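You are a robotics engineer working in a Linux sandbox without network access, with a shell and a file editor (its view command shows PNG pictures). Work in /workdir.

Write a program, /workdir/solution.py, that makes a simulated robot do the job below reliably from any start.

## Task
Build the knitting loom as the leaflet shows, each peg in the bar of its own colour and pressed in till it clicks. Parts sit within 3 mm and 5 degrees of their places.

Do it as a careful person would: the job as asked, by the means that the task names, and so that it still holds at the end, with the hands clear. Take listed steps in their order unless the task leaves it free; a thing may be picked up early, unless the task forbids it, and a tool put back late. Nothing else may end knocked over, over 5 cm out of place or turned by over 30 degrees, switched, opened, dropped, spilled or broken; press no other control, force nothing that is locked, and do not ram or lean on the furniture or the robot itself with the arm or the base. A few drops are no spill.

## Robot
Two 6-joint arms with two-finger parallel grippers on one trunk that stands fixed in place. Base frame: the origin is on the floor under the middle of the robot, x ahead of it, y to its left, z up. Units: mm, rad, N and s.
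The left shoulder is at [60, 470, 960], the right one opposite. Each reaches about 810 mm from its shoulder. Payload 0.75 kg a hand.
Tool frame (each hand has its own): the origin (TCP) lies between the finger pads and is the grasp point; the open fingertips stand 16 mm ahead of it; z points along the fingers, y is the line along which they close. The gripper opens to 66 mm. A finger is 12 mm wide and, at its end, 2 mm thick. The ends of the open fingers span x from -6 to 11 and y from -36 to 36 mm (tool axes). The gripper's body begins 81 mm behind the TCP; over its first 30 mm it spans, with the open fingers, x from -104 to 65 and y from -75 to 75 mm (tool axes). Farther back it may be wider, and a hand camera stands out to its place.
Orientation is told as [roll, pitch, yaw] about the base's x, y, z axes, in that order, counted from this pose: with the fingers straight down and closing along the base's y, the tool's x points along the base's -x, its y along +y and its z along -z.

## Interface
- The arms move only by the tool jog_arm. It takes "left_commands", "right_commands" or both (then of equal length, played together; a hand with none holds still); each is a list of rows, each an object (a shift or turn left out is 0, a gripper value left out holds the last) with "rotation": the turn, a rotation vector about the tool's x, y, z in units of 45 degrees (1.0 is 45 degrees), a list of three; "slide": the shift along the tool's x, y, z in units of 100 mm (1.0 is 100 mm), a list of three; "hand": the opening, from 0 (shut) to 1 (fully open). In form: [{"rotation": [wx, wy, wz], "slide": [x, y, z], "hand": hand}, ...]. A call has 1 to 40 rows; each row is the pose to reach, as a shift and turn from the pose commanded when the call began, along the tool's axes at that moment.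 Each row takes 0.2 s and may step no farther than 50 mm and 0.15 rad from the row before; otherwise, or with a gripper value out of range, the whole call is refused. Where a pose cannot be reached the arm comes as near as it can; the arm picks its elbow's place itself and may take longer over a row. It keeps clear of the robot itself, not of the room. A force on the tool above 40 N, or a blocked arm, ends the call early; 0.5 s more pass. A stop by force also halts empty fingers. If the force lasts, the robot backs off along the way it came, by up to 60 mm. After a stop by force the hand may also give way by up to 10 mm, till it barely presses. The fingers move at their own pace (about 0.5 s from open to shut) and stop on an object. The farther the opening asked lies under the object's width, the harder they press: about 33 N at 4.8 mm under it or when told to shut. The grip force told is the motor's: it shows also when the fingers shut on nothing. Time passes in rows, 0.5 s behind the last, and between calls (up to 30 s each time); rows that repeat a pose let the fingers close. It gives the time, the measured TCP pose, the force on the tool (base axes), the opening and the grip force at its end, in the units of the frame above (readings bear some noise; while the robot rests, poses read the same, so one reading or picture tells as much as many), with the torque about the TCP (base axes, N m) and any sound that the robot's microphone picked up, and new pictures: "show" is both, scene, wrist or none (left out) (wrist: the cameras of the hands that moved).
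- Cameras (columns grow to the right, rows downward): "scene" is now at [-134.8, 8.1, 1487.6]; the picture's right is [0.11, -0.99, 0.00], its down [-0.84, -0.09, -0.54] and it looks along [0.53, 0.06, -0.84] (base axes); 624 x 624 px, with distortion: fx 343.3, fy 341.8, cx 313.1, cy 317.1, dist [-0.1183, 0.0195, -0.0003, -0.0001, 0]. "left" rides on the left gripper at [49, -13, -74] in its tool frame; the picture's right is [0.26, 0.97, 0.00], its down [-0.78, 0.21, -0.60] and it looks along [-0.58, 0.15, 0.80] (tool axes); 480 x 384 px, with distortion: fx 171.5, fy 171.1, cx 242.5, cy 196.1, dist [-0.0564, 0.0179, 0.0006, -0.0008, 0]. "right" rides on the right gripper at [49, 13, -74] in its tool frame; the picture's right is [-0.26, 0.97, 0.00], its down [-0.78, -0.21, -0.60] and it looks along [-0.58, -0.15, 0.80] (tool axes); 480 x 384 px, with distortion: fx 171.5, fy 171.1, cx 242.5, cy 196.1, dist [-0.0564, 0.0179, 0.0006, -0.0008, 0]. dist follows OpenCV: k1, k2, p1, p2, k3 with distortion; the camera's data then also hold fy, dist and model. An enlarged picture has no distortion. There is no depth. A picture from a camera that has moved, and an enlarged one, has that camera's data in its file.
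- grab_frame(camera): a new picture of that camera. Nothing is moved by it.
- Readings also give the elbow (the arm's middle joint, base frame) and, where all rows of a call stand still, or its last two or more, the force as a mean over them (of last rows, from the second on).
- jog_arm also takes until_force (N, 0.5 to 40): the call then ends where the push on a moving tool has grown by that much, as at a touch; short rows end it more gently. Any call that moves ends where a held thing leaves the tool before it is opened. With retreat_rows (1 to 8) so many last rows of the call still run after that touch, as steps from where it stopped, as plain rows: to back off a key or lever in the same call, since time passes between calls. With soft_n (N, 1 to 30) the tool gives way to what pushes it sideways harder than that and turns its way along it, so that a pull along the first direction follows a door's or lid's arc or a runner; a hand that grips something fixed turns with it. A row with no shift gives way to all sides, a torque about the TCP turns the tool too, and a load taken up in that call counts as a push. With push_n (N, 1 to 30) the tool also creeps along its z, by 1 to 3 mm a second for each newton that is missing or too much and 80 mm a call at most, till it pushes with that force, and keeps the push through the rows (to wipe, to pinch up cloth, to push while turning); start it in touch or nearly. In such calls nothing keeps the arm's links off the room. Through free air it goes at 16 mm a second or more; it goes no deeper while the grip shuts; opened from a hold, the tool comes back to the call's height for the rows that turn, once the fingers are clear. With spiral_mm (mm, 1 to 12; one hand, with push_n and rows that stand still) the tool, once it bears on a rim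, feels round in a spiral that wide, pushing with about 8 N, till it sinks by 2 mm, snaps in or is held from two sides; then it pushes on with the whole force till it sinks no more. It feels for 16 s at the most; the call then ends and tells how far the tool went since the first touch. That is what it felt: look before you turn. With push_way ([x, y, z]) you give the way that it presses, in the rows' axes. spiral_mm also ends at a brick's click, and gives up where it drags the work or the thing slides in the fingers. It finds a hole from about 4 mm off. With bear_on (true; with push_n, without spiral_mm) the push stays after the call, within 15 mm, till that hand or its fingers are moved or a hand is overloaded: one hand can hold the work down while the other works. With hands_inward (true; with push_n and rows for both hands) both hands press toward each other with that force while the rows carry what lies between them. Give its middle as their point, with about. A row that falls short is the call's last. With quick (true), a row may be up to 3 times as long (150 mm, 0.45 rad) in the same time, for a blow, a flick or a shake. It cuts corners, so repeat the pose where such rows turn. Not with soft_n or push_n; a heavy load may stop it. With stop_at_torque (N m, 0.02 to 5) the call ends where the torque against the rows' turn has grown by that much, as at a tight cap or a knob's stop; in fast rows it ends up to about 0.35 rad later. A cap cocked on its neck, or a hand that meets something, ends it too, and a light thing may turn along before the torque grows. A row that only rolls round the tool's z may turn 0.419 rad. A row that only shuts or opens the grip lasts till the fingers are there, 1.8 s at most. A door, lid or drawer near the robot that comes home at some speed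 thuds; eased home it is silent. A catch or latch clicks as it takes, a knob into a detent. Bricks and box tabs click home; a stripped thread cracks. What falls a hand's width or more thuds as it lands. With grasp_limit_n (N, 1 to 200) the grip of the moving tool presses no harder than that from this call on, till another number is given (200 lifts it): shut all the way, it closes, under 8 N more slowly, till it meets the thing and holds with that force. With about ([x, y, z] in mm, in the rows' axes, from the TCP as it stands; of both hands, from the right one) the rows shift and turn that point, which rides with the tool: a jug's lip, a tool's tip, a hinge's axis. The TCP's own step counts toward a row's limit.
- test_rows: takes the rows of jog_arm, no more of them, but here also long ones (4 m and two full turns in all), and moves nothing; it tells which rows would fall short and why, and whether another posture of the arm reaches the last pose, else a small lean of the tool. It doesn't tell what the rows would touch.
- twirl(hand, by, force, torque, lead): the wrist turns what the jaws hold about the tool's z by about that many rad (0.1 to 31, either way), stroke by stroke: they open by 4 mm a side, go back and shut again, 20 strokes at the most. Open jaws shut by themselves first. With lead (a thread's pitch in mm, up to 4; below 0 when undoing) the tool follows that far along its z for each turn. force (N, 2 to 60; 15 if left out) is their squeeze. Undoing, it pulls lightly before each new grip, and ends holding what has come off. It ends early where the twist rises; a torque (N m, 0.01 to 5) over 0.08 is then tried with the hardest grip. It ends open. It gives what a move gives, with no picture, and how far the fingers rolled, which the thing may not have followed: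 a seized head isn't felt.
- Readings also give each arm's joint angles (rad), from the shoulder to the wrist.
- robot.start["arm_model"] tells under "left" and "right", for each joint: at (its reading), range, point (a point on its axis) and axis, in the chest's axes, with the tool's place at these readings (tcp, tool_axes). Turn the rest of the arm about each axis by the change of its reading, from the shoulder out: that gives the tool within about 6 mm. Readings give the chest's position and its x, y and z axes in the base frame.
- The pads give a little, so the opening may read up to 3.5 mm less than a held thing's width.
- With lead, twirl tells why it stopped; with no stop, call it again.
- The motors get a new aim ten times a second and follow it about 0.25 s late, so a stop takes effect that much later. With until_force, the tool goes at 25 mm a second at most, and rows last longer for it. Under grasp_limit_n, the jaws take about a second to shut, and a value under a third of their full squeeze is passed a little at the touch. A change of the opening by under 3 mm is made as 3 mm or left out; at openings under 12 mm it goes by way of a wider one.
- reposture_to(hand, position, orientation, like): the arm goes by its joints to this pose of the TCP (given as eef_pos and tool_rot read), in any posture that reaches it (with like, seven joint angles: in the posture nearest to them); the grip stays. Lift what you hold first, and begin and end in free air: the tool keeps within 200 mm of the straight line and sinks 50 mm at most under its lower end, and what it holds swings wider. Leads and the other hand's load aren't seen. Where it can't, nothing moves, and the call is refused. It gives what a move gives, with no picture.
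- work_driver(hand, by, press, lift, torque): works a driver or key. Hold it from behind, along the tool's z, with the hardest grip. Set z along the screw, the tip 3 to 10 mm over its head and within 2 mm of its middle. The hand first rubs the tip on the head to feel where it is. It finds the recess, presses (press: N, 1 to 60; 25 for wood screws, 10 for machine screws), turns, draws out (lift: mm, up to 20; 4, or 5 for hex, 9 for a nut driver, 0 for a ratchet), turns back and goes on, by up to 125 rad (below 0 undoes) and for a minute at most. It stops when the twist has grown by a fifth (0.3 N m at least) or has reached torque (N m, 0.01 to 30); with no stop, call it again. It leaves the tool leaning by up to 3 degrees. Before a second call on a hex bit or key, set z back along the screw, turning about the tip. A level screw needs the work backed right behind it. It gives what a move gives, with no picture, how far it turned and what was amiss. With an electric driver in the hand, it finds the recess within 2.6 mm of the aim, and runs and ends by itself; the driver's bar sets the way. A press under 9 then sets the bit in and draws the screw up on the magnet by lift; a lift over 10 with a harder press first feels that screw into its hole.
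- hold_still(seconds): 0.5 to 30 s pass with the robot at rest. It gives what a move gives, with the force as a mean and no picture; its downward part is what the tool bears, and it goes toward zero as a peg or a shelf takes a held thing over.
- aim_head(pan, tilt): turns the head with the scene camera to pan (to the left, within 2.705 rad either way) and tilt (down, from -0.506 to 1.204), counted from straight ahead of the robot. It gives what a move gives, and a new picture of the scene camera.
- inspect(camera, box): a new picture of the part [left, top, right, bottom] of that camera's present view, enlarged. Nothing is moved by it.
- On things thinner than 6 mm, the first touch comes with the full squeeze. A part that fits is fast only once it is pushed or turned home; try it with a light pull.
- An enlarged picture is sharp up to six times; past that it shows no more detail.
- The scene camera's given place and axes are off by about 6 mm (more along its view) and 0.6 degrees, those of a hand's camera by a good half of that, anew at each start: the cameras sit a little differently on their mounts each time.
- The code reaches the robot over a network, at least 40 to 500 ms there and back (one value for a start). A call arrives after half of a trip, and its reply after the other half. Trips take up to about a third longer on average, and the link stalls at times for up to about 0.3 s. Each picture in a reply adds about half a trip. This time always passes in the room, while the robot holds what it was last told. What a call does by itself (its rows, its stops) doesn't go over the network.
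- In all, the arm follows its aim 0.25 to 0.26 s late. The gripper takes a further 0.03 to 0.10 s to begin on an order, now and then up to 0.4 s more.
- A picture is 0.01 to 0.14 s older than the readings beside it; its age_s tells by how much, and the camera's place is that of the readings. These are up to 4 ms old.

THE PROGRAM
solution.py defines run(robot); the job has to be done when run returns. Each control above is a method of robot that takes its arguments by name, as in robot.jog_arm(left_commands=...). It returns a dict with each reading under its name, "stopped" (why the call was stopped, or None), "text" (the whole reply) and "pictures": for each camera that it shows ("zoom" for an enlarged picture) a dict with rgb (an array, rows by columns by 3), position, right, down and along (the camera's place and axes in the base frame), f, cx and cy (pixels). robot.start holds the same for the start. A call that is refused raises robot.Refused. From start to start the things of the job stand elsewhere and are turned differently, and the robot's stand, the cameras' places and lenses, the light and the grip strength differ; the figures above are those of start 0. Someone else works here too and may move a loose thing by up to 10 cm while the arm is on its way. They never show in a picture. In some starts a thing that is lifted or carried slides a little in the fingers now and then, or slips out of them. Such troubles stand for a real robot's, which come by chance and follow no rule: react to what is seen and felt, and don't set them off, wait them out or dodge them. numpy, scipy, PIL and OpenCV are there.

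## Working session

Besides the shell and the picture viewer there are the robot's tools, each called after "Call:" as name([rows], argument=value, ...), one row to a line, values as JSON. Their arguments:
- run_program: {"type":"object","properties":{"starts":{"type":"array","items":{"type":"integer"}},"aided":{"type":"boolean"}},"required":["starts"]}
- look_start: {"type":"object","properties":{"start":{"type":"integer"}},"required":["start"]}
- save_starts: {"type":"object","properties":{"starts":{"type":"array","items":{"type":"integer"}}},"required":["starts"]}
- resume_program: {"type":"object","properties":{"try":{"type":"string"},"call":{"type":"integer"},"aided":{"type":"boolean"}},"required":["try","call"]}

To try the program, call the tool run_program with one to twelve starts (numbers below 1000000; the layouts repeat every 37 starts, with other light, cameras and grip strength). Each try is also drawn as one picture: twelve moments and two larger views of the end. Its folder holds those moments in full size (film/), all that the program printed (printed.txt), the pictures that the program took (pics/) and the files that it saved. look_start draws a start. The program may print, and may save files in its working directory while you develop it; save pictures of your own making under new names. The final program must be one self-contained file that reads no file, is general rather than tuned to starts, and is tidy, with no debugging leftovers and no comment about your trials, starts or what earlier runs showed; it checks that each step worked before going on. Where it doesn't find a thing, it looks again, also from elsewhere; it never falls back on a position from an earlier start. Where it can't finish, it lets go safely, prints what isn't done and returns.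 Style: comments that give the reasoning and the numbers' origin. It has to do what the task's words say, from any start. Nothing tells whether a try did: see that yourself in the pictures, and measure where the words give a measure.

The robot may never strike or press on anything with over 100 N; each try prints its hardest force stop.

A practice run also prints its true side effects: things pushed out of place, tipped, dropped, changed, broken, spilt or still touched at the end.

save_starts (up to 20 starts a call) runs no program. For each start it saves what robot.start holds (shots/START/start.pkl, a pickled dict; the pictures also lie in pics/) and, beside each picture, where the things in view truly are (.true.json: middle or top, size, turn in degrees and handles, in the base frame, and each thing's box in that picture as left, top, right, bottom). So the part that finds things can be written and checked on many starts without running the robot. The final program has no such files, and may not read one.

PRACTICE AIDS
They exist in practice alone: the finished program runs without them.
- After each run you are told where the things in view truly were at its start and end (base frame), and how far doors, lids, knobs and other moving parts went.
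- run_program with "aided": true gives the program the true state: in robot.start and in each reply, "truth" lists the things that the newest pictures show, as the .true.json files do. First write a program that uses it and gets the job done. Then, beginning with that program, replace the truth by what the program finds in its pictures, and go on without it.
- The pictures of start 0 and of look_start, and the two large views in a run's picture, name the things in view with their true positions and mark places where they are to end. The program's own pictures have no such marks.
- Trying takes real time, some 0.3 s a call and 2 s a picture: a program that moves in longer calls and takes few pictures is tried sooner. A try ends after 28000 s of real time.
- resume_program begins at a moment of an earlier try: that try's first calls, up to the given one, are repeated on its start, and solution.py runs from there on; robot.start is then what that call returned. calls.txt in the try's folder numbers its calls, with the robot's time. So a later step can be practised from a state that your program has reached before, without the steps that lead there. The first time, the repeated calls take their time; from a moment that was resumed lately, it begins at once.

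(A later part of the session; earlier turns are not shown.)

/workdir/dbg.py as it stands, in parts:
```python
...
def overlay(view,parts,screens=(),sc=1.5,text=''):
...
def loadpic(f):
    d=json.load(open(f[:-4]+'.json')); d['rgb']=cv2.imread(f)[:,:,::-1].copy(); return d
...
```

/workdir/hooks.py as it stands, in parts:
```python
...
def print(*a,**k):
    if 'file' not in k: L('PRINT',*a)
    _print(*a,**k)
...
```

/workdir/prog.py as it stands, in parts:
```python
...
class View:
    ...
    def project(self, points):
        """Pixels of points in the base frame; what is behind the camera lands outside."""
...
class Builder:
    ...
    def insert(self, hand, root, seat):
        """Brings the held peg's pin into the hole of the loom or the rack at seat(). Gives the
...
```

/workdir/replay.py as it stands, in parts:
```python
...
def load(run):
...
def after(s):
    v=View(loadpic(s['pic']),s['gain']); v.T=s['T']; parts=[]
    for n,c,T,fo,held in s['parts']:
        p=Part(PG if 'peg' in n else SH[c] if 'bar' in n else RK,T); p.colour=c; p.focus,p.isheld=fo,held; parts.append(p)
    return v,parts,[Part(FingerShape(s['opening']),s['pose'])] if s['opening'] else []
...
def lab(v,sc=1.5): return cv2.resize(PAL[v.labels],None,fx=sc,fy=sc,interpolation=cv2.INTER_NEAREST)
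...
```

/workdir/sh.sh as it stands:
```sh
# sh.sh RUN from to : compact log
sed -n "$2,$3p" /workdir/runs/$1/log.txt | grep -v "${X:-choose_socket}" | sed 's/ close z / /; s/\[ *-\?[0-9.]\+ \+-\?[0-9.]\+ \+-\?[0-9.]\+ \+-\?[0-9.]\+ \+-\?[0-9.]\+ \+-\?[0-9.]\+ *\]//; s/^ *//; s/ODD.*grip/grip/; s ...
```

```bash
cd /workdir && cat src/g_build.py
```

```text
# ---------------------------------------------------------------- the job

GAP_ERROR = 1.1     # the gap from teal to pink comes out that much smaller than the hand's camera sees it


def around(point, reach, low, high):
    """Corners of a box for an enlarged picture."""
    return point + np.array(list(product((-reach, reach), (-reach, reach), (low, high))))


def notch_offset(bar, other):
    """How far the notches of two crossing bars are apart, along the one or the other."""
    offsets = apply(inverse(bar.T) @ other.T, NOTCHES)[:, None] - NOTCHES
    return abs(offsets[..., :2]).max(2).min()


def squared(grip):
    """The pads centre a peg and turn it square to themselves. Its x is put ahead, as in LYING."""
    axis, across = unit(grip[:3, 2] * (1, 0, 1)), np.array([0, -np.copysign(1, grip[0, 2]), 0])
    tip = apply(grip, 35 * UP) * (1, 0, 1) - 35 * axis
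    return from_axes([np.cross(across, axis), across, axis], tip)


class Builder:
    def __init__(self, robot):
        self.bench, self.head = Bench(), Head(robot)
        self.hands = self.bench.hands = [Hand(robot, side) for side in ("left", "right")]
        self.troubles = Trouble, robot.Refused
        self.site, self.busy, self.pink_tries = None, None, 0
        self.joined = []                        # the colours of the bars that are in place
        self.clicked = set()                    # the holes that are done

    def holder(self):
        return next((hand for hand in self.hands if hand.held), None)

    # ------------------------------------------------------------ moving

    def park(self, hand):
        """High and to the side: out of the head camera's view and of the other arm's way."""
        rest = pose(FINGERS_DOWN, (230, np.sign(hand.arm.shoulder[1]) * 330, 1130))
        if not np.allclose(hand.command, rest):
            hand.travel(shift(max(900 - hand.pose[2, 3], 0) * UP) @ hand.pose, rest)
            hand.rest_at(rest[:3, 3])
        if hand.held:
            hand.held.T = hand.pose @ hand.grip

    def get_clear(self, hand):
        """From wherever a step ended. Fingers that have shut on nothing have lost their load."""
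        if hand.order == 0:
            part, hand.held = hand.held, None
            hand.set_opening(0)
            if part and hand.opening > 4:
                hand.held = part
            else:
                hand.set_opening(min(hand.opening + 12, FULL_OPENING))
                if part:
                    print(f"The {part.name} has slipped out of the fingers.")
                    part.T, part.perched = OUT_OF_SIGHT, True
        if hand.pose[2, 3] < TABLE + 70:
            hand.rise(45)
        self.park(hand)

    def calibrate(self, hand):
        """The fingertips show only against something light, and what lies behind them can
        pass for their edge. So the pictures from two places have to agree."""
        side, cameras = np.sign(hand.arm.shoulder[1]), []
        for x, y, yaw in ((230, 330, 0), (330, 180, -0.5), (400, 120, 0), (330, 150, -1.0), (370, 200, -0.2)):
            place = x + 15 * self.bench.whim(), side * y, 1130
            hand.travel(pose(tool_turn(side * yaw, 0), place), opening=FULL_OPENING)
            view = hand.look()
            camera = hand.find_camera(view)
            if camera is None:
                continue
            for other in cameras:
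                if np.linalg.norm(apply(other @ inverse(camera), PAD) - PAD) < 0.7:
                    hand.camera = nudged(camera, difference(other, camera) / 2)
                    hand.gain, hand.calibrated = white_balance(view), True
                    return self.park(hand)
            cameras.append(camera)
        raise Trouble("cannot see the fingertips")

    def move_over(self, hand, goal, focus, opening=None):
        """To 45 mm above the goal, low but clear of all that stands on the way, and looks."""
        if self.busy not in (hand, None):
            self.park(self.busy)
        self.busy = hand
        if not hand.located:
            # Tilted by over 0.77 rad, the camera would look past the table.
            steep = pose(tool_turn(heading(goal[:3, 3] - hand.arm.shoulder), 0.5), goal[:3, 3])
            hand.travel(shift(120 * UP) @ (goal if goal[2, 2] < -0.72 else steep), opening=opening)
            self.bench.locate(hand)
        start, end = hand.pose, shift(45 * UP) @ goal
        hanging = 45 if hand.held in self.bench.pegs else 25
        safe = self.bench.height_over(start[:3, 3], end[:3, 3], 90) + hanging + 12
        hand.travel(*[shift(max(safe - T[2, 3], 0) * UP) @ T for T in (start, end)], opening=opening)
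        hand.come_down_to(end)
        self.bench.observe(hand, focus)
        hand.learn_lag(1.0)

    def miss(self, hand, goal):
        """(sideways, height, angle) by which the hand, or what it holds, is off its goal."""
        points = [PAD]
        if hand.held:
            points = apply(hand.grip, [(0, 0, 0)] if hand.held in self.bench.pegs else NOTCHES)
        off = apply(hand.pose, points) - apply(goal, points)
        return (np.hypot(*off.T[:2]).max(), off[:, 2].max(),
                np.linalg.norm(difference(hand.pose, goal)[3:]))

    def settle(self, hand, goal, height, tolerance, look):
        """Comes down to a height over goal() and looks, till the hand stands plumb over it."""
        for attempt in range(10):
            hand.come_down_to(shift(height * UP) @ goal())
            look()
            hand.learn_lag(0.5)
            sideways, above, angle = self.miss(hand, goal())
            allowed = tolerance * (1 + 0.12 * attempt)
            if sideways < allowed and abs(above - height) < 2 + allowed and angle < 0.03 + allowed / 100:
                return above
        raise Trouble("the hand does not settle")

    def take(self, hand, part, goal, opening):
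        """Comes down round a part till the tool is at goal(), and shuts the fingers on it."""
        planned, is_peg = part.T, part in self.bench.pegs

        def look():
            if is_peg:
                self.bench.observe(hand, [part], around(part.middle, 30, -10, 31))
            else:
                self.bench.observe(hand, [part], look=CLOSE_LOOK)
            still_there()

        def still_there():
            """A grasp that was chosen for another place is void."""
            change, upright = difference(part.T, planned), is_peg and part.T[2, 2] > 0.97
            if np.linalg.norm(change[:3]) > 12 or abs(change[5]) > 0.2 and not upright:
                raise Trouble(f"the {part.name} has been moved")
        self.move_over(hand, goal(), [part.root if is_peg else part], opening)
        still_there()
        # The fingertips hover just over the part's top.
        hand.lower(self.settle(hand, goal, *((26, 1.2) if is_peg else (22, 2.0)), look))
        look()
        above = self.miss(hand, goal())[1]
        if above > 7:
            raise Trouble(f"the fingers do not get down round the {part.name}")
        if above > 1.5 and is_peg and not part.host:
            hand.lower(above)       # the middle of a lying peg is only 6 mm high
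            look()
        hand.set_opening(0)
        if not (6 < hand.opening < opening - 7 if is_peg else 15 < hand.opening < 34):
            raise Trouble(f"no grip on the {part.name}")
        hand.held, hand.grip, part.host, part.perched = part, inverse(hand.pose) @ part.T, None, False
        hand.taken_at = hand.pose, hand.error, hand.lag
        if is_peg and not by_ends(hand.grip):
            hand.grip = squared(hand.grip)

    def let_go(self, hand, opening, T, host=None):
        hand.held.T, hand.held.host, hand.held = T, host, None
        hand.set_opening(opening)
        hand.rise(45)

    def lay(self, hand, place, guides=()):
        """Lays the held part at place(), which is reckoned from the guides: none, teal for
        pink, or both of them for a cross bar."""
        part, crossing = hand.held, len(guides) > 1
        goal = lambda: place() @ inverse(hand.grip)
        # The fingers hide all but the guide that lies under the camera.
        eye = (goal() @ hand.camera)[:3, 3]
        focus = sorted(guides, key=lambda guide: np.linalg.norm(guide.middle - eye))[:1]

        def look():
            points = np.vstack([apply(bar.T, FOOTPRINT) for bar in [part] + focus])
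            before_fingers = points[apply(inverse(hand.pose), points)[:, 0] > 0]
            self.bench.observe(hand, focus, before_fingers if guides else None)
        # The way down, as (height, miss allowed). Crossing bars may clash at their corners
        # below 18 mm; at 9 the notches engage, and their chamfers take up 1.5 mm. The last
        # stage stops short of the table, as a blocked arm pushes outward.
        stages = ((12.5, 1.5), (5, 1.2), (0.3, 2.5)) if crossing else ((0.8, 0.9 if guides else 4.0),)
        # On its way down to the notches the hand drifts 0.7 mm towards its shoulder.
        aim = lambda: shift(0.7 * crossing * unit((goal()[:3, 3] - hand.arm.shoulder) * (1, 1, 0))) @ goal()
        self.move_over(hand, goal(), focus)
        for attempt in range(3 if crossing else 7):
            above = self.settle(hand, aim, 22 if crossing else 6, 0.8 if guides else 2.5, look)
            for stage, (height, allowed) in enumerate(stages):
                hand.lower(above - height, (aim() - hand.pose)[:2, 3] * (stage == 0))
                look()
                sideways, above, _ = self.miss(hand, goal())
                if crossing:
                    sideways = max(notch_offset(part, guide) for guide in (focus if stage else guides))
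                if above > height + 2.5 or sideways > allowed * (1 + 0.1 * attempt):
                    break
            else:
                return self.let_go(hand, hand.opening + 13, place())
            hand.rise(20 if crossing else 6)
            if stage > 0:
                break       # the guide that the hand cannot see is not where it should be
        raise Trouble(f"the {part.name} does not go into its place")

    # ------------------------------------------------------------ looking round

    def survey(self):
        """With the arms out of the way, the head camera finds where everything is, and so
        how far the job has come."""
        bench, head = self.bench, self.head
        for hand in self.hands:
            self.get_clear(hand)
        pinned = self.placed()
        for hole, peg in pinned.items():
            peg.T = shift(self.seat(hole))      # or the errors of fit after fit would add up
        if not pinned:
            for bar in bench.bars.values():
                bar.host = None         # till a peg pins them, each may have moved by itself
        for pan in (0.1, -0.1, 0.3):
            head.aim(pan)
            view = head.look([(x, y, TABLE) for x in (230, 720) for y in (-170, 330)])
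            if (bench.table is not None or bench.discover(view)) and bench.review(head, view):
                break
        else:
            raise Trouble("cannot find all the parts")
        if bench.table is None:
            bench.map_table(view)
        if self.site is None or bench.rack.distance(apply(self.site, LOOM_FOOTPRINT)).min() < 8:
            self.site = choose_site(bench)
        if self.joined:
            bench.match(head, head.look(around(self.frame()[:3, 3], 70, 0, 50)), [], CLOSE_LOOK)
        if not pinned:
            self.check_bars()
        self.check_pegs()

    def check_bars(self):
        """The notches of a cross bar find pink up to 2.2 mm off its place. Less is asked at
        its first tries and after a trouble; two cross bars in their notches prove it right."""
        crossed = [colour for colour in (YELLOW, PURPLE) if self.off_place(colour) < 2.2]
        allowed = 1.3 if self.bench.doubt else 2.2 if crossed else min(0.9 + 0.3 * self.pink_tries, 2.2)
        self.joined = [TEAL] if crossed or self.off_place(TEAL) < 8 else []
        if self.joined and (self.off_place(PINK) < allowed or len(crossed) == 2):
            self.joined += [PINK] + crossed
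        for colour in self.joined[1:]:
            self.bench.bars[colour].host = self.bench.bars[TEAL]

    def check_pegs(self):
        """A peg that has not clicked stands 4 mm higher than one that is home."""
        for hole, peg in self.placed().items():
            proud = peg.T[2, 3] - self.seat(hole)[2]
            if shows(peg) and proud < 2.2:
                self.clicked.add(hole)
            elif shows(peg) and proud > 3.2:
                self.clicked.discard(hole)

    # ------------------------------------------------------------ the bars

    def frame(self):
        """The loom's pose: teal sets it, whichever way round that bar lies."""
        teal = self.bench.bars[TEAL].T
        return (teal if teal[:3, 0] @ self.site[:3, 0] > 0 else teal @ HALF_TURN) @ inverse(PLACES[TEAL])

    def place_of(self, colour):
        """The cross bars go where the notches really are."""
        place = (self.site if colour == TEAL else self.frame()) @ PLACES[colour]
        if colour in (TEAL, PINK):
            return place
        ends = [min(apply(self.bench.bars[under].T, NOTCHES),
                    key=lambda notch: np.linalg.norm(notch - place[:3, 3])) for under in (PINK, TEAL)]
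        return flat(*np.mean(ends, 0)[:2], heading(ends[1] - ends[0]))

    def off_place(self, colour):
        """Lengthwise counts half: that only skews the square, within the notches' play."""
        if self.bench.bars[colour].perched:
            return np.inf
        here = apply(inverse(self.place_of(colour)) @ self.bench.bars[colour].T, NOTCHES)
        return min(np.linalg.norm((ends - NOTCHES) * (0.5, 1, 1), axis=1).max()
                   for ends in (here, here[::-1]))

    def pick_bar(self, bar, place):
        """Gives the hand, and whether its grip is square enough for laying the bar exactly."""
        hand, grasp, opening, square = choose_bar_grasp(self.bench, bar, place)
        self.take(hand, bar, lambda: bar.T @ grasp, opening)
        hand.rise(35)
        # The pads centre the bar and turn it square to themselves, or part of the way.
        across = hand.grip[:3, 1] * np.sign(hand.grip[1, 1])
        askew = unit(np.cross(across, (0, 1, 0))) * np.arccos(min(across[1], 1))
        centred = shift(across * (across @ (PAD - hand.grip[:3, 3]))) @ hand.grip
        self.bench.seek_held(hand, hand.look(), [about_pads(turn(askew * share)) @ centred
                                                 for share in (1, 0.7, 0.4, 0)])
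        return hand, square

    def add_bar(self, colour):
        """One move towards having this bar in its place."""
        bars, hand, square = self.bench.bars, self.holder(), True
        bar, footprint = bars[colour], apply(self.place_of(colour), FOOTPRINT)
        in_the_way = [other for other in bars.values() if other is not bar
                      and other.colour not in self.joined and other.distance(footprint).min() < 12]
        if not hand:
            # A bar that has fallen onto others has to go first.
            first = ([bar] + in_the_way + [other for other in bars.values() if other.perched])[-1]
            hand, square = self.pick_bar(first, self.place_of(colour) if first is bar else None)
        if hand.held is bar and square and not in_the_way:
            self.pink_tries += colour == PINK
            aim = shift(0, -GAP_ERROR * (colour == PINK), 0)
            place, guides = lambda: self.place_of(colour) @ aim, self.joined[:2]
        else:
            aside = choose_aside(self.bench, hand, self.frame() if self.joined else self.site)
            place, guides = lambda: aside, []
        flip = bar_landing(self.bench, hand, hand.held, inverse(hand.grip), place())[1]
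        self.lay(hand, lambda: place() @ flip, [bars[guide] for guide in guides])

    # ------------------------------------------------------------ the pegs

    def seat(self, hole):
        """Where the tip of a peg is when it is home in this hole."""
        tips = (self.bench.bars[hole[1]].T @ SOCKETS)[:, :3, 3]
        return tips[np.linalg.norm(tips - apply(self.frame(), (*hole[2:], 0)), axis=1).argmin()]

    def placed(self):
        """The pegs that stand in a hole of their colour, by their holes."""
        return {hole: peg for peg in self.bench.pegs if peg.host in self.bench.bars.values()
                for panel in PEG_PANELS for hole in panel
                if hole[0] == peg.colour and np.linalg.norm(peg.T[:3, 3] - self.seat(hole)) < 15}

    def grip_peg(self, pegs, hole):
        """Takes hold of the handiest of these standing pegs; gives the hand."""
        hand, peg, (yaw, tilt) = choose_peg(self.bench, pegs, self.seat(hole), self.busy)
        self.take(hand, peg, lambda: peg_grasp(peg.T[:3, 3], yaw, tilt), PEG_OPENING)
        return hand

    def examine(self, peg):
        """From the head alone, a fallen peg's ends and its slope are easily mistaken."""
        hand, goal = min(((hand, peg_grasp(peg.middle, heading(peg.middle - hand.arm.shoulder), tilt))
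                          for tilt in (0.2, 0.4, 0.6) for hand in self.hands),
                         key=lambda option: option[0].strain(option[1]) + self.bench.whim())
        hand.located = False
        self.move_over(hand, goal, [], FULL_OPENING)
        if not self.bench.fit_peg(hand.look(around(peg.middle, 35, -20, 30)), peg,
                                  self.bench.lookalikes(peg, peg.T), FIRST_LOOK[0], [hand.fingers()]):
            raise Trouble(f"cannot make out how the {peg.name} lies")

    def pick_peg(self, hole):
        """A fallen peg waits till the rack is emptier, unless it lies on or in the loom."""
        pegs = [peg for peg in self.bench.pegs
                if peg.colour == hole[0] and peg not in self.placed().values()]
        standing = ([peg for peg in pegs if peg.host in self.bench.bars.values()]
                    or [peg for peg in pegs if peg.host])
        fallen = next((peg for peg in pegs if not peg.host and (
            not standing or np.linalg.norm(peg.middle - self.frame()[:3, 3]) < 75)), None)
        if fallen:
            self.examine(fallen)
        if fallen and fallen.T[2, 2] < 0.97:
            hand, grasp, opening = choose_pinch(self.bench, fallen, self.seat(hole))
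            self.take(hand, fallen, lambda: fallen.T @ grasp, opening)
        else:
            hand = self.grip_peg([fallen] if fallen else standing, hole)
        hand.rise(50)
        self.bench.observe(hand, [], around(apply(hand.pose @ hand.grip, PegShape.centre), 20, -25, 25))
        return hand

    def insert(self, hand, root, seat):
        """Brings the held peg's pin into the hole of the loom or the rack at seat(). Gives the
        command with which it would be home, and what was heard."""
        peg = hand.held
        yaw = choose_approach(self.bench, hand, hand.grip, seat(), peg)[1]
        if yaw is None:
            raise Trouble("the hole is out of reach")
        goal = lambda: over_hole(hand.grip, seat(), yaw)
        close = lambda: around(seat(), 28, 5, 50)
        look = lambda: self.bench.observe(hand, [root], close())
        self.move_over(hand, shift(PIN * UP) @ goal(), [root])
        self.settle(hand, goal, PIN + 18, 4.0, look)
        for _ in range(5):
            above = self.settle(hand, goal, PIN + 5, 0.7, look)
            home = shift(-above * UP) @ hand.command
            heard = hand.lower(above - 5)
            self.bench.match(hand, hand.look(close()), [root], CLOSE_LOOK)
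            if self.miss(hand, goal())[1] < PIN - 2:
                return home, heard
            hand.rise(15)
        raise Trouble(f"the {peg.name} does not find its hole")

    def press_peg(self, hand, hole, home, heard=""):
        """The pin resists over its last 4 mm and clicks at 12 to 15 N."""
        peg = hand.held
        for force in (16, 23, 30):
            if "snap" not in heard:
                heard += hand.press(home, force, self.seat(hole))
        if "snap" in heard:
            self.clicked.add(hole)
        hand.send([home] * 3, speed=10.0, may_stop=True)
        self.let_go(hand, PEG_RELEASE, shift(self.seat(hole)), self.bench.bars[hole[1]])
        if hole not in self.clicked:
            raise Trouble(f"the {peg.name} did not click")

    def add_peg(self, holes):
        """One move towards filling these holes; True if a peg went in. The far holes come
        first, so that no peg stands between the camera and a hole."""
        bench, hand = self.bench, self.holder()
        holes = [hole for hole in holes if not hand or hole[0] == hand.held.colour] or holes
        hole = max(holes, key=lambda hole: np.linalg.norm(self.seat(hole) - self.hands[1].arm.shoulder))
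        if not hand and hole in self.placed():
            hand = self.grip_peg([self.placed()[hole]], hole)
            self.press_peg(hand, hole, shift(-4 * UP) @ hand.command)
            return True
        hand, cost, slot = hand or self.pick_peg(hole), 0.0, None
        if not 0.25 < tilt_of(hand.grip) < 0.8:
            cost, slot = choose_socket(bench, hand, hand.grip, self.seat(hole), hand.held)
        if cost > 16:
            aside = choose_peg_aside(bench, hand, self.seat(hole))
            self.lay(hand, lambda: aside)
        elif slot is not None:
            home = self.insert(hand, bench.rack, lambda: (bench.rack.T @ slot)[:3, 3])[0]
            hand.send([shift(UP) @ home], speed=3.0)
            self.let_go(hand, PEG_RELEASE, bench.rack.T @ slot, bench.rack)
        else:
            self.press_peg(hand, hole, *self.insert(hand, bench.bars[TEAL], lambda: self.seat(hole)))
        return hole in self.clicked

    # ------------------------------------------------------------ step by step

    def bars_left(self):
        return [colour for colour in PLACES if colour not in self.joined]

    def holes_left(self, panels=PEG_PANELS):
        return [hole for panel in panels for hole in panel if hole not in self.clicked]

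    def step(self):
        """Does the next thing that the leaflet asks for. True if the head is to check it:
        a peg is heard to click, but a bar is not, and the finished loom gets a last look."""
        if self.bars_left():
            self.add_bar(self.bars_left()[0])
            return True
        holes = next(filter(None, (self.holes_left([panel]) for panel in PEG_PANELS)))
        return not self.add_peg(holes) or not self.holes_left()

    def work(self, check=True):
        """Sixteen steps build the loom; the rest are for clearing the site and for troubles.
        Eight troubles in a row mean that trying again is of no use."""
        in_a_row = 0
        for _ in range(50):
            try:
                for hand in self.hands:
                    if not hand.calibrated:
                        self.calibrate(hand)
                if check:
                    self.survey()
                    if not self.bars_left() and not self.holes_left():
                        return True
                check, self.bench.doubt, in_a_row = self.step(), 0.0, 0
            except self.troubles as trouble:
                print(f"Looking again: {trouble}.")
                check, self.bench.doubt, in_a_row = True, 2.0, in_a_row + 1
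                for hand in self.hands:
                    hand.located, hand.lag = False, USUAL_LAG
                if in_a_row == 8:
                    break
        return False

    def give_up(self):
        """Puts what is still held back where it was taken, clears the hands and tells what is left."""
        for hand in self.hands:
            try:
                self.get_clear(hand)
                if hand.held:
                    goal, hand.error, hand.lag = hand.taken_at
                    hand.travel(shift(120 * UP) @ goal)
                    hand.come_down_to(shift(22 * UP) @ goal)
                    hand.lower(21)
                    self.let_go(hand, hand.opening + 10, goal @ hand.grip)
                    self.get_clear(hand)
            except self.troubles as trouble:
                print(f"The {hand.side} hand is not clear: {trouble}.")
        print("Not done:", ", ".join([f"the {NAMES[colour]} bar" for colour in self.bars_left()]
                                     + [f"a {NAMES[hole[0]]} peg" for hole in self.holes_left()])
              or "the last check")


def run(robot):
    builder = Builder(robot)
    if builder.work():
        print("The loom is built: four bars joined and twelve pegs clicked in.")
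    else:
        builder.give_up()
```

```bash
cd /workdir && cat > /tmp/a1.py <<'E'
import sys; sys.path.insert(0,'/workdir')
from replay import *
S=load('051_start271')
s=S[36]; v,parts,fs=after(s)
im=np.clip(v.image,0,255).astype(np.uint8)[...,::-1]
c=v.project(np.array([350.,80,750])).astype(int); r=110
crop=lambda a,sc=1:cv2.resize(a[max(0,int((c[1]-r)*sc)):int((c[1]+r)*sc),max(0,int((c[0]-r)*sc)):int((c[0]+r)*sc)],None,fx=3/sc,fy=3/sc,interpolation=cv2.INTER_NEAREST)
o=overlay(v,parts,[],3,'')
print(v.size,c,s['gain'])
A=[crop(im),crop(lab(v,1)),crop(o,3)]
h=min(a.shape[0] for a in A)
cv2.imwrite('m.png',np.hstack([a[:h] for a in A]))
E
python3 /tmp/a1.py; cat dbg.py | head -60
```

```text
[624 624] [323 373] [0.77 0.81 0.8 ]
import json,glob,os,pickle,time
np.set_printoptions(suppress=True,precision=2,linewidth=170)
def overlay(view,parts,screens=(),sc=1.5,text=''):
    im=cv2.resize(np.clip(view.image,0,255).astype(np.uint8)[:,:,::-1],None,fx=sc,fy=sc,interpolation=cv2.INTER_CUBIC).copy()
    index,local,pixel,normal,found,_=find_edges(view,parts,screens,2)
    if len(index):
        T=np.array([p.T for p in parts])[index]; uv=view.project(np.einsum('nij,nj->ni',T[:,:3,:3],local)+T[:,:3,3]); r=dot(uv-pixel,normal)
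        for p,e,f in zip(uv,r,found):
            x,y=np.round((p+.5)*sc-.5).astype(int); im[y:y+1+(sc>1.2),x:x+1+(sc>1.2)]=(255,0,0) if f and abs(e)<1 else (0,0,255)
    cv2.putText(im,text,(3,14),0,.45,(0,0,0),3); cv2.putText(im,text,(3,14),0,.45,(255,255,255),1)
    return im
def loadpic(f):
    d=json.load(open(f[:-4]+'.json')); d['rgb']=cv2.imread(f)[:,:,::-1].copy(); return d
def L(*a): print(*a,file=open('log.txt','a'))
S6=np.repeat([1,180/np.pi],3)
class Spy:
    def __init__(s,robot): s._r=robot; s.start=robot.start; s.Refused=robot.Refused; s.n=0; s.seen=set(); s.clock=0; s.truth=None
    def __getattr__(s,name):
        def call(**k):
            s.n+=1; r=getattr(s._r,name)(**k); s.clock=r.get('clock',s.clock); s.truth=r.get('truth',s.truth)
            for l in r['text'].split('\n'):
                if l and not l.startswith(('left','right','chest','clock','head pan','stops so','taken')) and 'it has an f' not in l:
                    key=(name,l[:14])
                    if name in('inspect','grab_frame','aim_head') and key in s.seen: continue
                    s.seen.add(key); L('   TEXT',s.n,name,l[:230])
            new=set(r)-s.seen; s.seen|=new
            new=[k for k in new if not k.startswith(('left','right','taken')) and 'it has an f' not in k]
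            if new and s.n>1: L('   KEYS',{k:str(r[k])[:80] for k in new})
            return r
        return call
```

View /workdir/m.png

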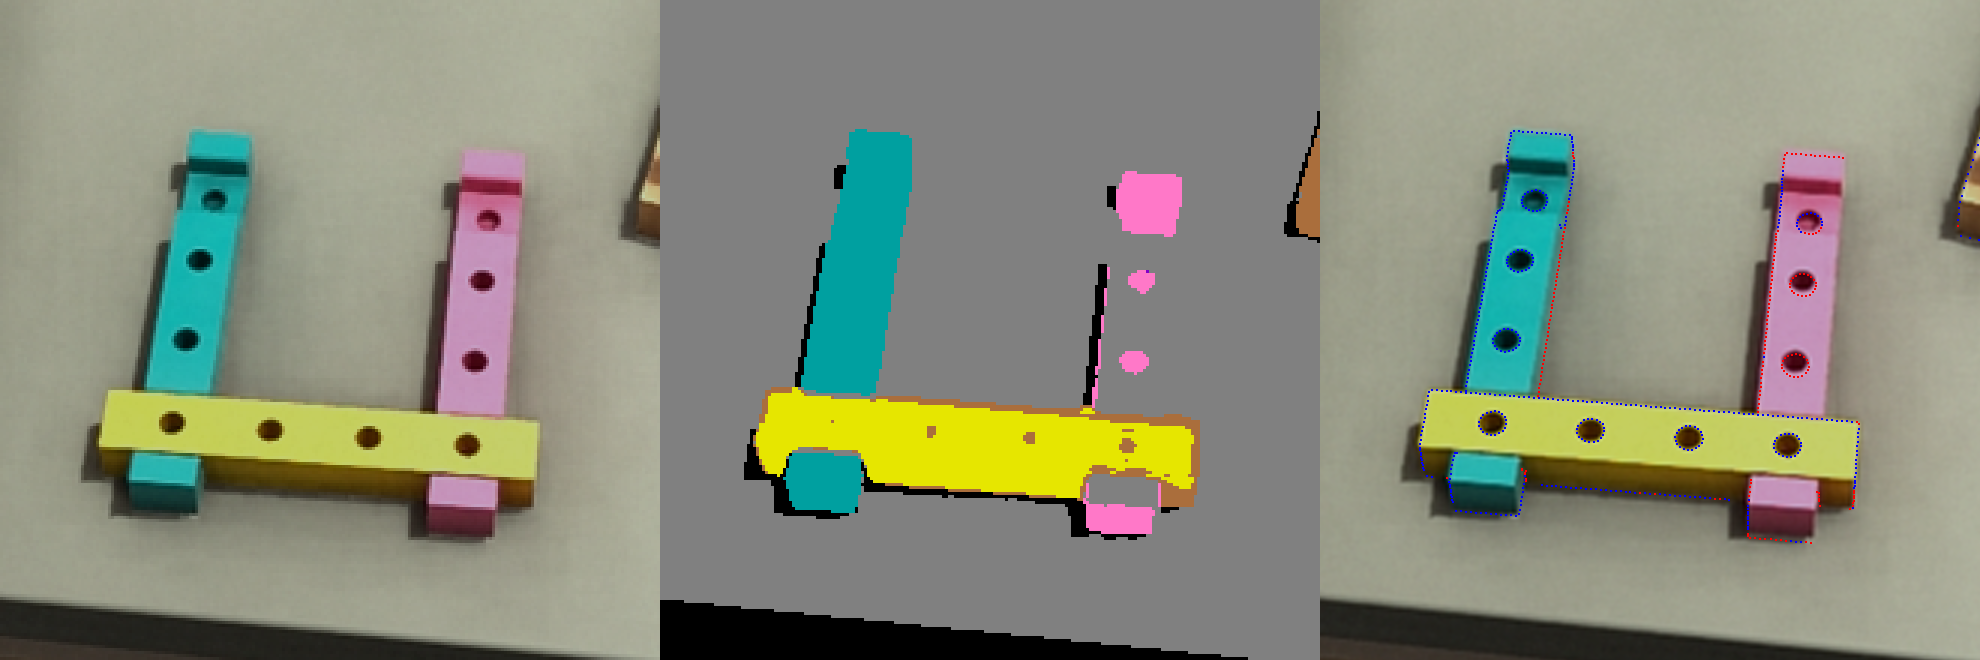

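```bash
cd /workdir && cat >> /tmp/a1.py <<'E'
raw=loadpic(s['pic'])['rgb']
for P in ([352,34.5,758],[347,127,758],[303,81,758],[617,112,758],[350,80,740]):
    x,y=v.project(np.array(P,float)).round().astype(int)
    hsv=cv2.cvtColor(v.image[y:y+1,x:x+1]/255,cv2.COLOR_RGB2HSV)[0,0]
    print(raw[y,x],v.image[y,x],hsv,hsv[1]*hsv[2])
E
python3 /tmp/a1.py; grep -n "PRINT" runs/051_start160/log.txt
```

```text
[624 624] [323 373] [0.77 0.81 0.8 ]
[254 180 230] [196.33 146.19 185.06] [313.49   0.26   0.77] 0.19661024
[ 25 222 218] [ 19.32 180.3  175.4 ] [178.17   0.89   0.71] 0.6312975
[253 253 113] [195.56 205.48  90.92] [65.2   0.56  0.81] 0.44926542
[163  58 215] [125.99  47.11 172.99] [277.6    0.73   0.68] 0.4936545
[202 194 173] [156.14 157.56 139.2 ] [64.67  0.12  0.62] 0.07203148
55:PRINT Looking again: cannot make out the pink bar.
277:PRINT Looking again: cannot make out the pink peg.
401:PRINT Looking again: cannot make out the rack.
423:PRINT Looking again: no grip on the purple peg.
466:PRINT Looking again: cannot make out the yellow peg.
486:PRINT Looking again: cannot make out the rack.
496:PRINT Looking again: cannot make out the rack.
506:PRINT Looking again: cannot make out the rack.
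516:PRINT Looking again: cannot make out the rack.
526:PRINT Looking again: cannot make out the rack.
536:PRINT Looking again: cannot make out the rack.
557:PRINT Looking again: cannot make out the yellow peg.
579:PRINT Looking again: cannot make out the yellow peg.
581:PRINT Not done: a yellow peg
```

View /workdir/runs/051_start160/film.png

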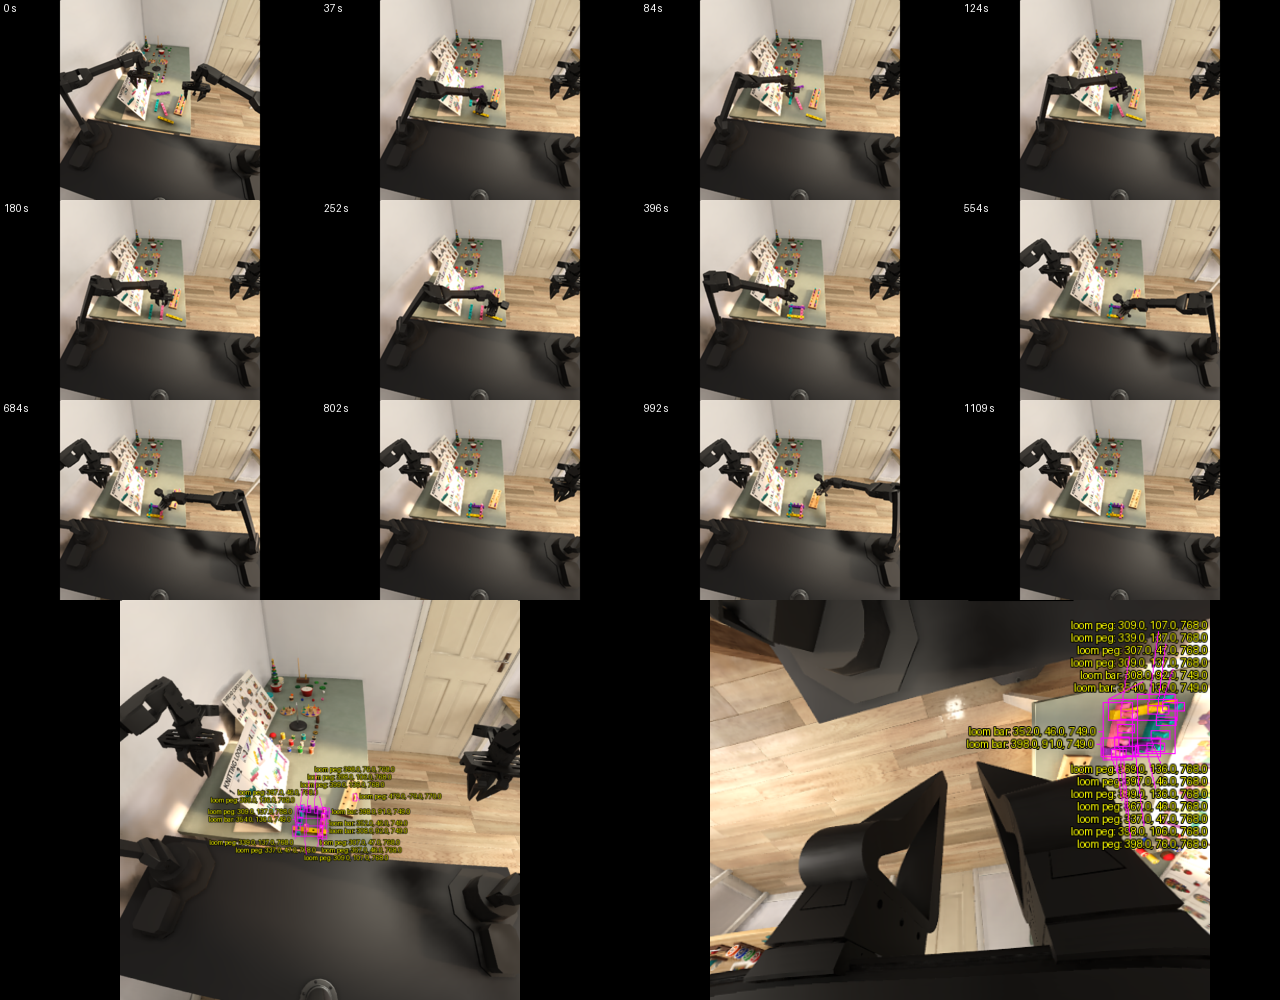

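```bash
cd /workdir && W=170 sh sh.sh 051_start160 45 56; echo ...; W=170 sh sh.sh 051_start160 268 277; echo ...; W=170 sh sh.sh 051_start160 392 425; echo ...;  W=170 sh sh.sh 051_start160 456 498; echo ...; W=170 sh sh.sh 051_start160 545 582
```

```text
miss 0.58 h5.9 a0.2 F[ 0. -2. 3.] w18.9 lag[ 2.6 -0.3 2. ] 
v014 c58 l wide w OK tealbarb 109:0.96 grip [ 2.4 -0.1 18.3] [ -0. 1. -57.]
miss 0.73 h0.4 a0.3 F[-0. -1. 5.] w18.9 lag[ 2.6 -0.3 2. ] 
survey c60 t98
v015 c64 h wide z OK tealbarb 245:0.98 pinkbarb 243:0.83 yellowbb 248:0.96 purplebb 256:0.71 racka 1634:0.88 
check_bars [1] 1.87 67.84 187.21 244.37 
pick_bar c64 t104 pink bar
choose_bar_grasp left [ 3. 0. 20.] z[ 0. 0. -1.] y[0. 1. 0.] 32.0 True strain 0.6 
v016 c67 l wide w NO pinkbarb 216:0.03 
v017 c67 l FIRST w NO pinkbarb 203:0.06 
PRINT Looking again: cannot make out the pink bar.
survey c67 t112
...
v109 c323 r wide w OK racka 1124:0.74 
v110 c325 r OK pinkpegp 116:0.87 ODD racka 612:0.74 
miss 0.30 h26.4 a0.3 F[2. 3. 3.] w20.7 lag[2. 0. 3.3] 
v111 c327 r OK pinkpegp 128:0.92 
miss 1.71 h-2.0 a0.2 F[1. 1. 3.] w20.7 lag[2. 0. 3.3] 
v112 c330 r NO pinkpegp 86:0.38 grip [17.2 0. 36.1] [-24. 0. -52.]
v113 c331 r wide w NO pinkpegp 91:0.28 grip [17.2 0. 36.1] [-24. 0. -52.]
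seek_held 95:0.19 [17.17 0. 36.06] x[-51.89 0. 24.31] z[-24.31 0. -51.89] w8.7 
v114 c331 r FIRST w NO pinkpegp 91:0.26 grip [17.2 0. 36.1] [-24. 0. -52.]
PRINT Looking again: cannot make out the pink peg.
...
miss 0.30 h19.2 a0.4 F[2. 4. 3.] w9.0 lag[3.6 1. 5.8] 
v167 c476 r OK tealbarb 394:0.96 grip [24.3 -0.1 34.1] [-34. 0. -46.]
miss 0.34 h10.4 a0.5 F[-1. -2. 7.] w9.0 lag[3.6 1. 5.8] 
TEXT 477 jog_arm heard: snap
press 16 snap F[-3.4 -7. 18.1] (15.5s)
pick_peg c480 t792 (4, 4, 45.0, -15.0)
choose_peg right [414.61 -61.88] yaw 0.77 off -0.09 tilt 0.45 
v168 c483 r wide w NO racka 536:0.37 
v169 c483 r FIRST w NO racka 546:0.36 
PRINT Looking again: cannot make out the rack.
survey c483 t798
v170 c486 h wide z OK tealbarb 1670:0.79 racka 545:0.89 
v171 c487 h OK tealbarb 1590:0.91 racka 125:0.62 
check_pegs 0.1/0.88 -0.1/0.89 0.2/0.81 -0.1/0.93 0.0/0.90 0.2/0.90 0.5/0.89 0.0/0.94 -0.1/0.77 
pick_peg c487 t803 (4, 4, 45.0, -15.0)
choose_peg right [414.65 -59.67] yaw 1.04 off 0.18 tilt 0.45 
locate (4.1s)
v172 c492 r wide w NO racka 515:0.37 
v173 c492 r FIRST w OK racka 476:0.54 
v174 c494 r NO purplepp 129:0.25 
v175 c495 r wide w OK purplepp 132:0.56 ODD racka 407:0.43 
v176 c496 r NO purplepp 119:0.36 
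miss 5.09 h16.6 a1.4 F[1. 2. 3.] w21.1 lag[2.4 0.4 2.3] 
v177 c498 r OK purplepp 116:0.41 ODD racka 415:0.34 
miss 4.25 h24.6 a0.2 F[2. 3. 3.] w21.1 lag[2.4 0.4 2.5] 
v178 c500 r OK purplepp 114:0.40 ODD racka 409:0.32 
miss 1.00 h26.1 a0.3 F[2. 2. 4.] w21.1 lag[2. 0.2 2.5] 
v179 c502 r NO purplepp 131:0.17 
v180 c503 r wide w OK purplepp 127:0.47 ODD racka 284:0.47 
v181 c504 r NO purplepp 127:0.35 
miss 9.87 h-1.8 a1.0 F[-0. 0. 5.] w21.1 lag[2. 0.2 2.5] 
PRINT Looking again: no grip on the purple peg.
survey c505 t832
v182 c511 h wide z OK tealbarb 1669:0.80 racka 543:0.78 
...
v196 c548 r OK yellowpp 127:0.53 
miss 1.39 h25.5 a0.3 F[2. 3. 4.] w20.7 lag[2.3 0.4 3.4] 
v197 c550 r OK yellowpp 129:0.51 
miss 0.77 h26.2 a0.3 F[1. 2. 4.] w20.7 lag[2.5 0.7 3.2] 
v198 c552 r OK yellowpp 134:0.61 
miss 0.73 h-1.5 a0.5 F[0. 0. 3.] w20.7 lag[2.5 0.7 3.2] 
v199 c555 r NO yellowpp 97:0.37 grip [21.7 0. 34.5] [-29. 0. -49.]
v200 c556 r wide w NO yellowpp 99:0.36 grip [21.7 0. 34.5] [-29. 0. -49.]
seek_held 103:0.11 [21.74 0. 34.51] x[-49.44 0. 28.97] z[-28.97 0. -49.44] w8.7 
v201 c556 r FIRST w NO yellowpp 99:0.34 grip [21.7 0. 34.5] [-29. 0. -49.]
PRINT Looking again: cannot make out the yellow peg.
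survey c556 t918
v202 c560 h wide z OK tealbarb 1787:0.79 racka 286:0.87 
v203 c561 h OK tealbarb 1700:0.90 racka 57:0.44 
check_pegs 0.2/0.83 -0.1/0.89 0.2/0.85 -0.1/0.96 0.1/0.82 0.0/0.88 0.3/0.92 0.6/0.92 0.3/0.94 0.1/0.79 
insert c561 t925 right teal bar
locate (3.3s)
v204 c566 r wide w OK tealbarb 1424:0.89 yellowpp 102:0.67 grip [21.2 -0.2 35.1] [-28. 0. -50.]
v205 c568 r OK tealbarb 733:0.94 yellowpp 99:0.98 grip [21.3 0.1 34.5] [-29. 0. -50.]
miss 0.71 h32.7 a0.7 F[2. 5. 4.] w8.7 lag[2.9 1.2 4.6] 
v206 c570 r OK tealbarb 487:0.95 yellowpp 104:0.87 grip [21.4 0.2 34.2] [-29. 0. -50.]
miss 0.42 h18.4 a0.3 F[1. 4. 2.] w8.7 lag[3. 1.2 4.9] 
v207 c572 r OK tealbarb 404:0.94 grip [20.7 -0.2 34.4] [-29. -0. -50.]
miss 0.18 h10.9 a0.8 F[0. 1. 7.] w8.7 lag[3. 1.2 4.9] 
TEXT 573 jog_arm heard: snap
press 16 snap F[ 0.1 -2.7 18.9] (17.3s)
pick_peg c576 t955 (3, 3, -45.0, -15.0)
choose_peg right [483.82 -75.58] yaw 0.75 off 0.00 tilt 0.45 
v208 c579 r wide w NO racka 296:0.33 
v209 c579 r FIRST w NO racka 297:0.31 
PRINT Looking again: cannot make out the rack.
survey c579 t961
v210 c582 h wide z OK tealbarb 1876:0.77 racka 285:0.89 
v211 c583 h OK tealbarb 1796:0.89 racka 57:0.29 
check_pegs -0.4/0.90 0.1/0.85 0.5/0.84 0.6/0.81 -0.2/0.95 -0.3/0.84 -0.1/0.94 0.1/0.85 0.6/0.86 -0.2/0.91 0.2/0.73 
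pick_peg c583 t967 (3, 3, -45.0, -15.0)
choose_peg right [483.42 -74.98] yaw 0.75 off 0.00 tilt 0.45 
locate (2.7s)
v212 c588 r wide w NO racka 299:0.36 
v213 c588 r FIRST w NO racka 306:0.34 
PRINT Looking again: cannot make out the rack.
survey c588 t978
v214 c591 h wide z OK tealbarb 1905:0.78 racka 286:0.87 
...
v233 c633 r FIRST w OK racka 314:0.41 
v234 c635 r NO yellowpp 124:0.30 
v235 c636 r wide w OK yellowpp 134:0.42 ODD racka 289:0.38 
v236 c637 r NO yellowpp 126:0.32 
miss 2.14 h23.0 a0.4 F[2. 3. 3.] w20.7 lag[1.6 0.3 3.2] 
v237 c639 r NO yellowpp 123:0.32 
v238 c640 r wide w OK yellowpp 131:0.45 ODD racka 288:0.41 
v239 c641 r NO yellowpp 125:0.34 
miss 0.16 h25.1 a0.2 F[3. 2. 3.] w20.7 lag[1.5 0.2 3.7] 
v240 c643 r NO yellowpp 114:0.08 
v241 c644 r wide w NO yellowpp 126:0.37 
v242 c644 r FIRST w NO yellowpp 125:0.36 
PRINT Looking again: cannot make out the yellow peg.
survey c644 t1070
v243 c648 h wide z OK tealbarb 1896:0.77 racka 286:0.91 
v244 c649 h OK tealbarb 1802:0.89 racka 57:0.39 
check_pegs -0.3/0.84 0.1/0.86 0.3/0.82 0.6/0.79 -0.1/0.81 -0.2/0.81 -0.1/0.93 0.0/0.87 0.4/0.79 -0.1/0.93 0.1/0.76 
pick_peg c649 t1077 (3, 3, -45.0, -15.0)
choose_peg right [482.95 -75.32] yaw 0.48 off -0.27 tilt 0.55 
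locate (1.6s)
v245 c654 r wide w OK racka 295:0.56 
v246 c656 r NO yellowpp 125:0.35 
v247 c657 r wide w OK yellowpp 137:0.44 
v248 c658 r NO yellowpp 124:0.38 
miss 3.45 h23.8 a0.6 F[2. 3. 4.] w20.7 lag[1.8 0.1 3.4] 
v249 c660 r NO yellowpp 124:0.39 
v250 c661 r wide w OK yellowpp 136:0.46 
v251 c662 r NO yellowpp 125:0.40 
miss 1.39 h24.9 a0.2 F[2. 2. 3.] w20.7 lag[1.8 0.6 3.7] 
v252 c664 r OK yellowpp 129:0.41 
miss 1.11 h26.5 a0.4 F[3. 3. 4.] w20.7 lag[1.5 0.2 3.5] 
v253 c666 r NO yellowpp 109:0.12 
v254 c667 r wide w NO yellowpp 123:0.37 
v255 c667 r FIRST w NO yellowpp 121:0.37 
PRINT Looking again: cannot make out the yellow peg.
give_up c667 t1101
PRINT Not done: a yellow peg
END calls 670 clock 1108.8 real 1573
```

```bash
cd /workdir && cat > /tmp/a2.py <<'E'
import sys; sys.path.insert(0,'/workdir')
from replay import *
S=load(sys.argv[1]); rows=[]
for n in map(int,sys.argv[2:]):
    s=S[n-1]; v,parts,fs=after(s)
    im=np.clip(v.image,0,255).astype(np.uint8)[...,::-1]
    A=[im,lab(v,1),cv2.resize(cv2.imread(glob.glob(f'/workdir/runs/{sys.argv[1]}*/v{n:03d}.jpg')[0]),tuple(v.size))]
    rows.append(np.hstack([cv2.resize(a,(600,int(600*a.shape[0]/a.shape[1]))) for a in A])); print(n,s['gain'],s['pic'])
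cv2.imwrite('m.png',np.vstack(rows))
E
python3 /tmp/a2.py 051_start160 168 174 199 208
```

```text
168 [1.01 1.07 1.12] /workdir/runs/051_start160/pics/534_right.png
174 [1.01 1.07 1.12] /workdir/runs/051_start160/pics/546_zoom.png
199 [1.01 1.07 1.12] /workdir/runs/051_start160/pics/609_zoom.png
208 [1.01 1.07 1.12] /workdir/runs/051_start160/pics/634_right.png
```

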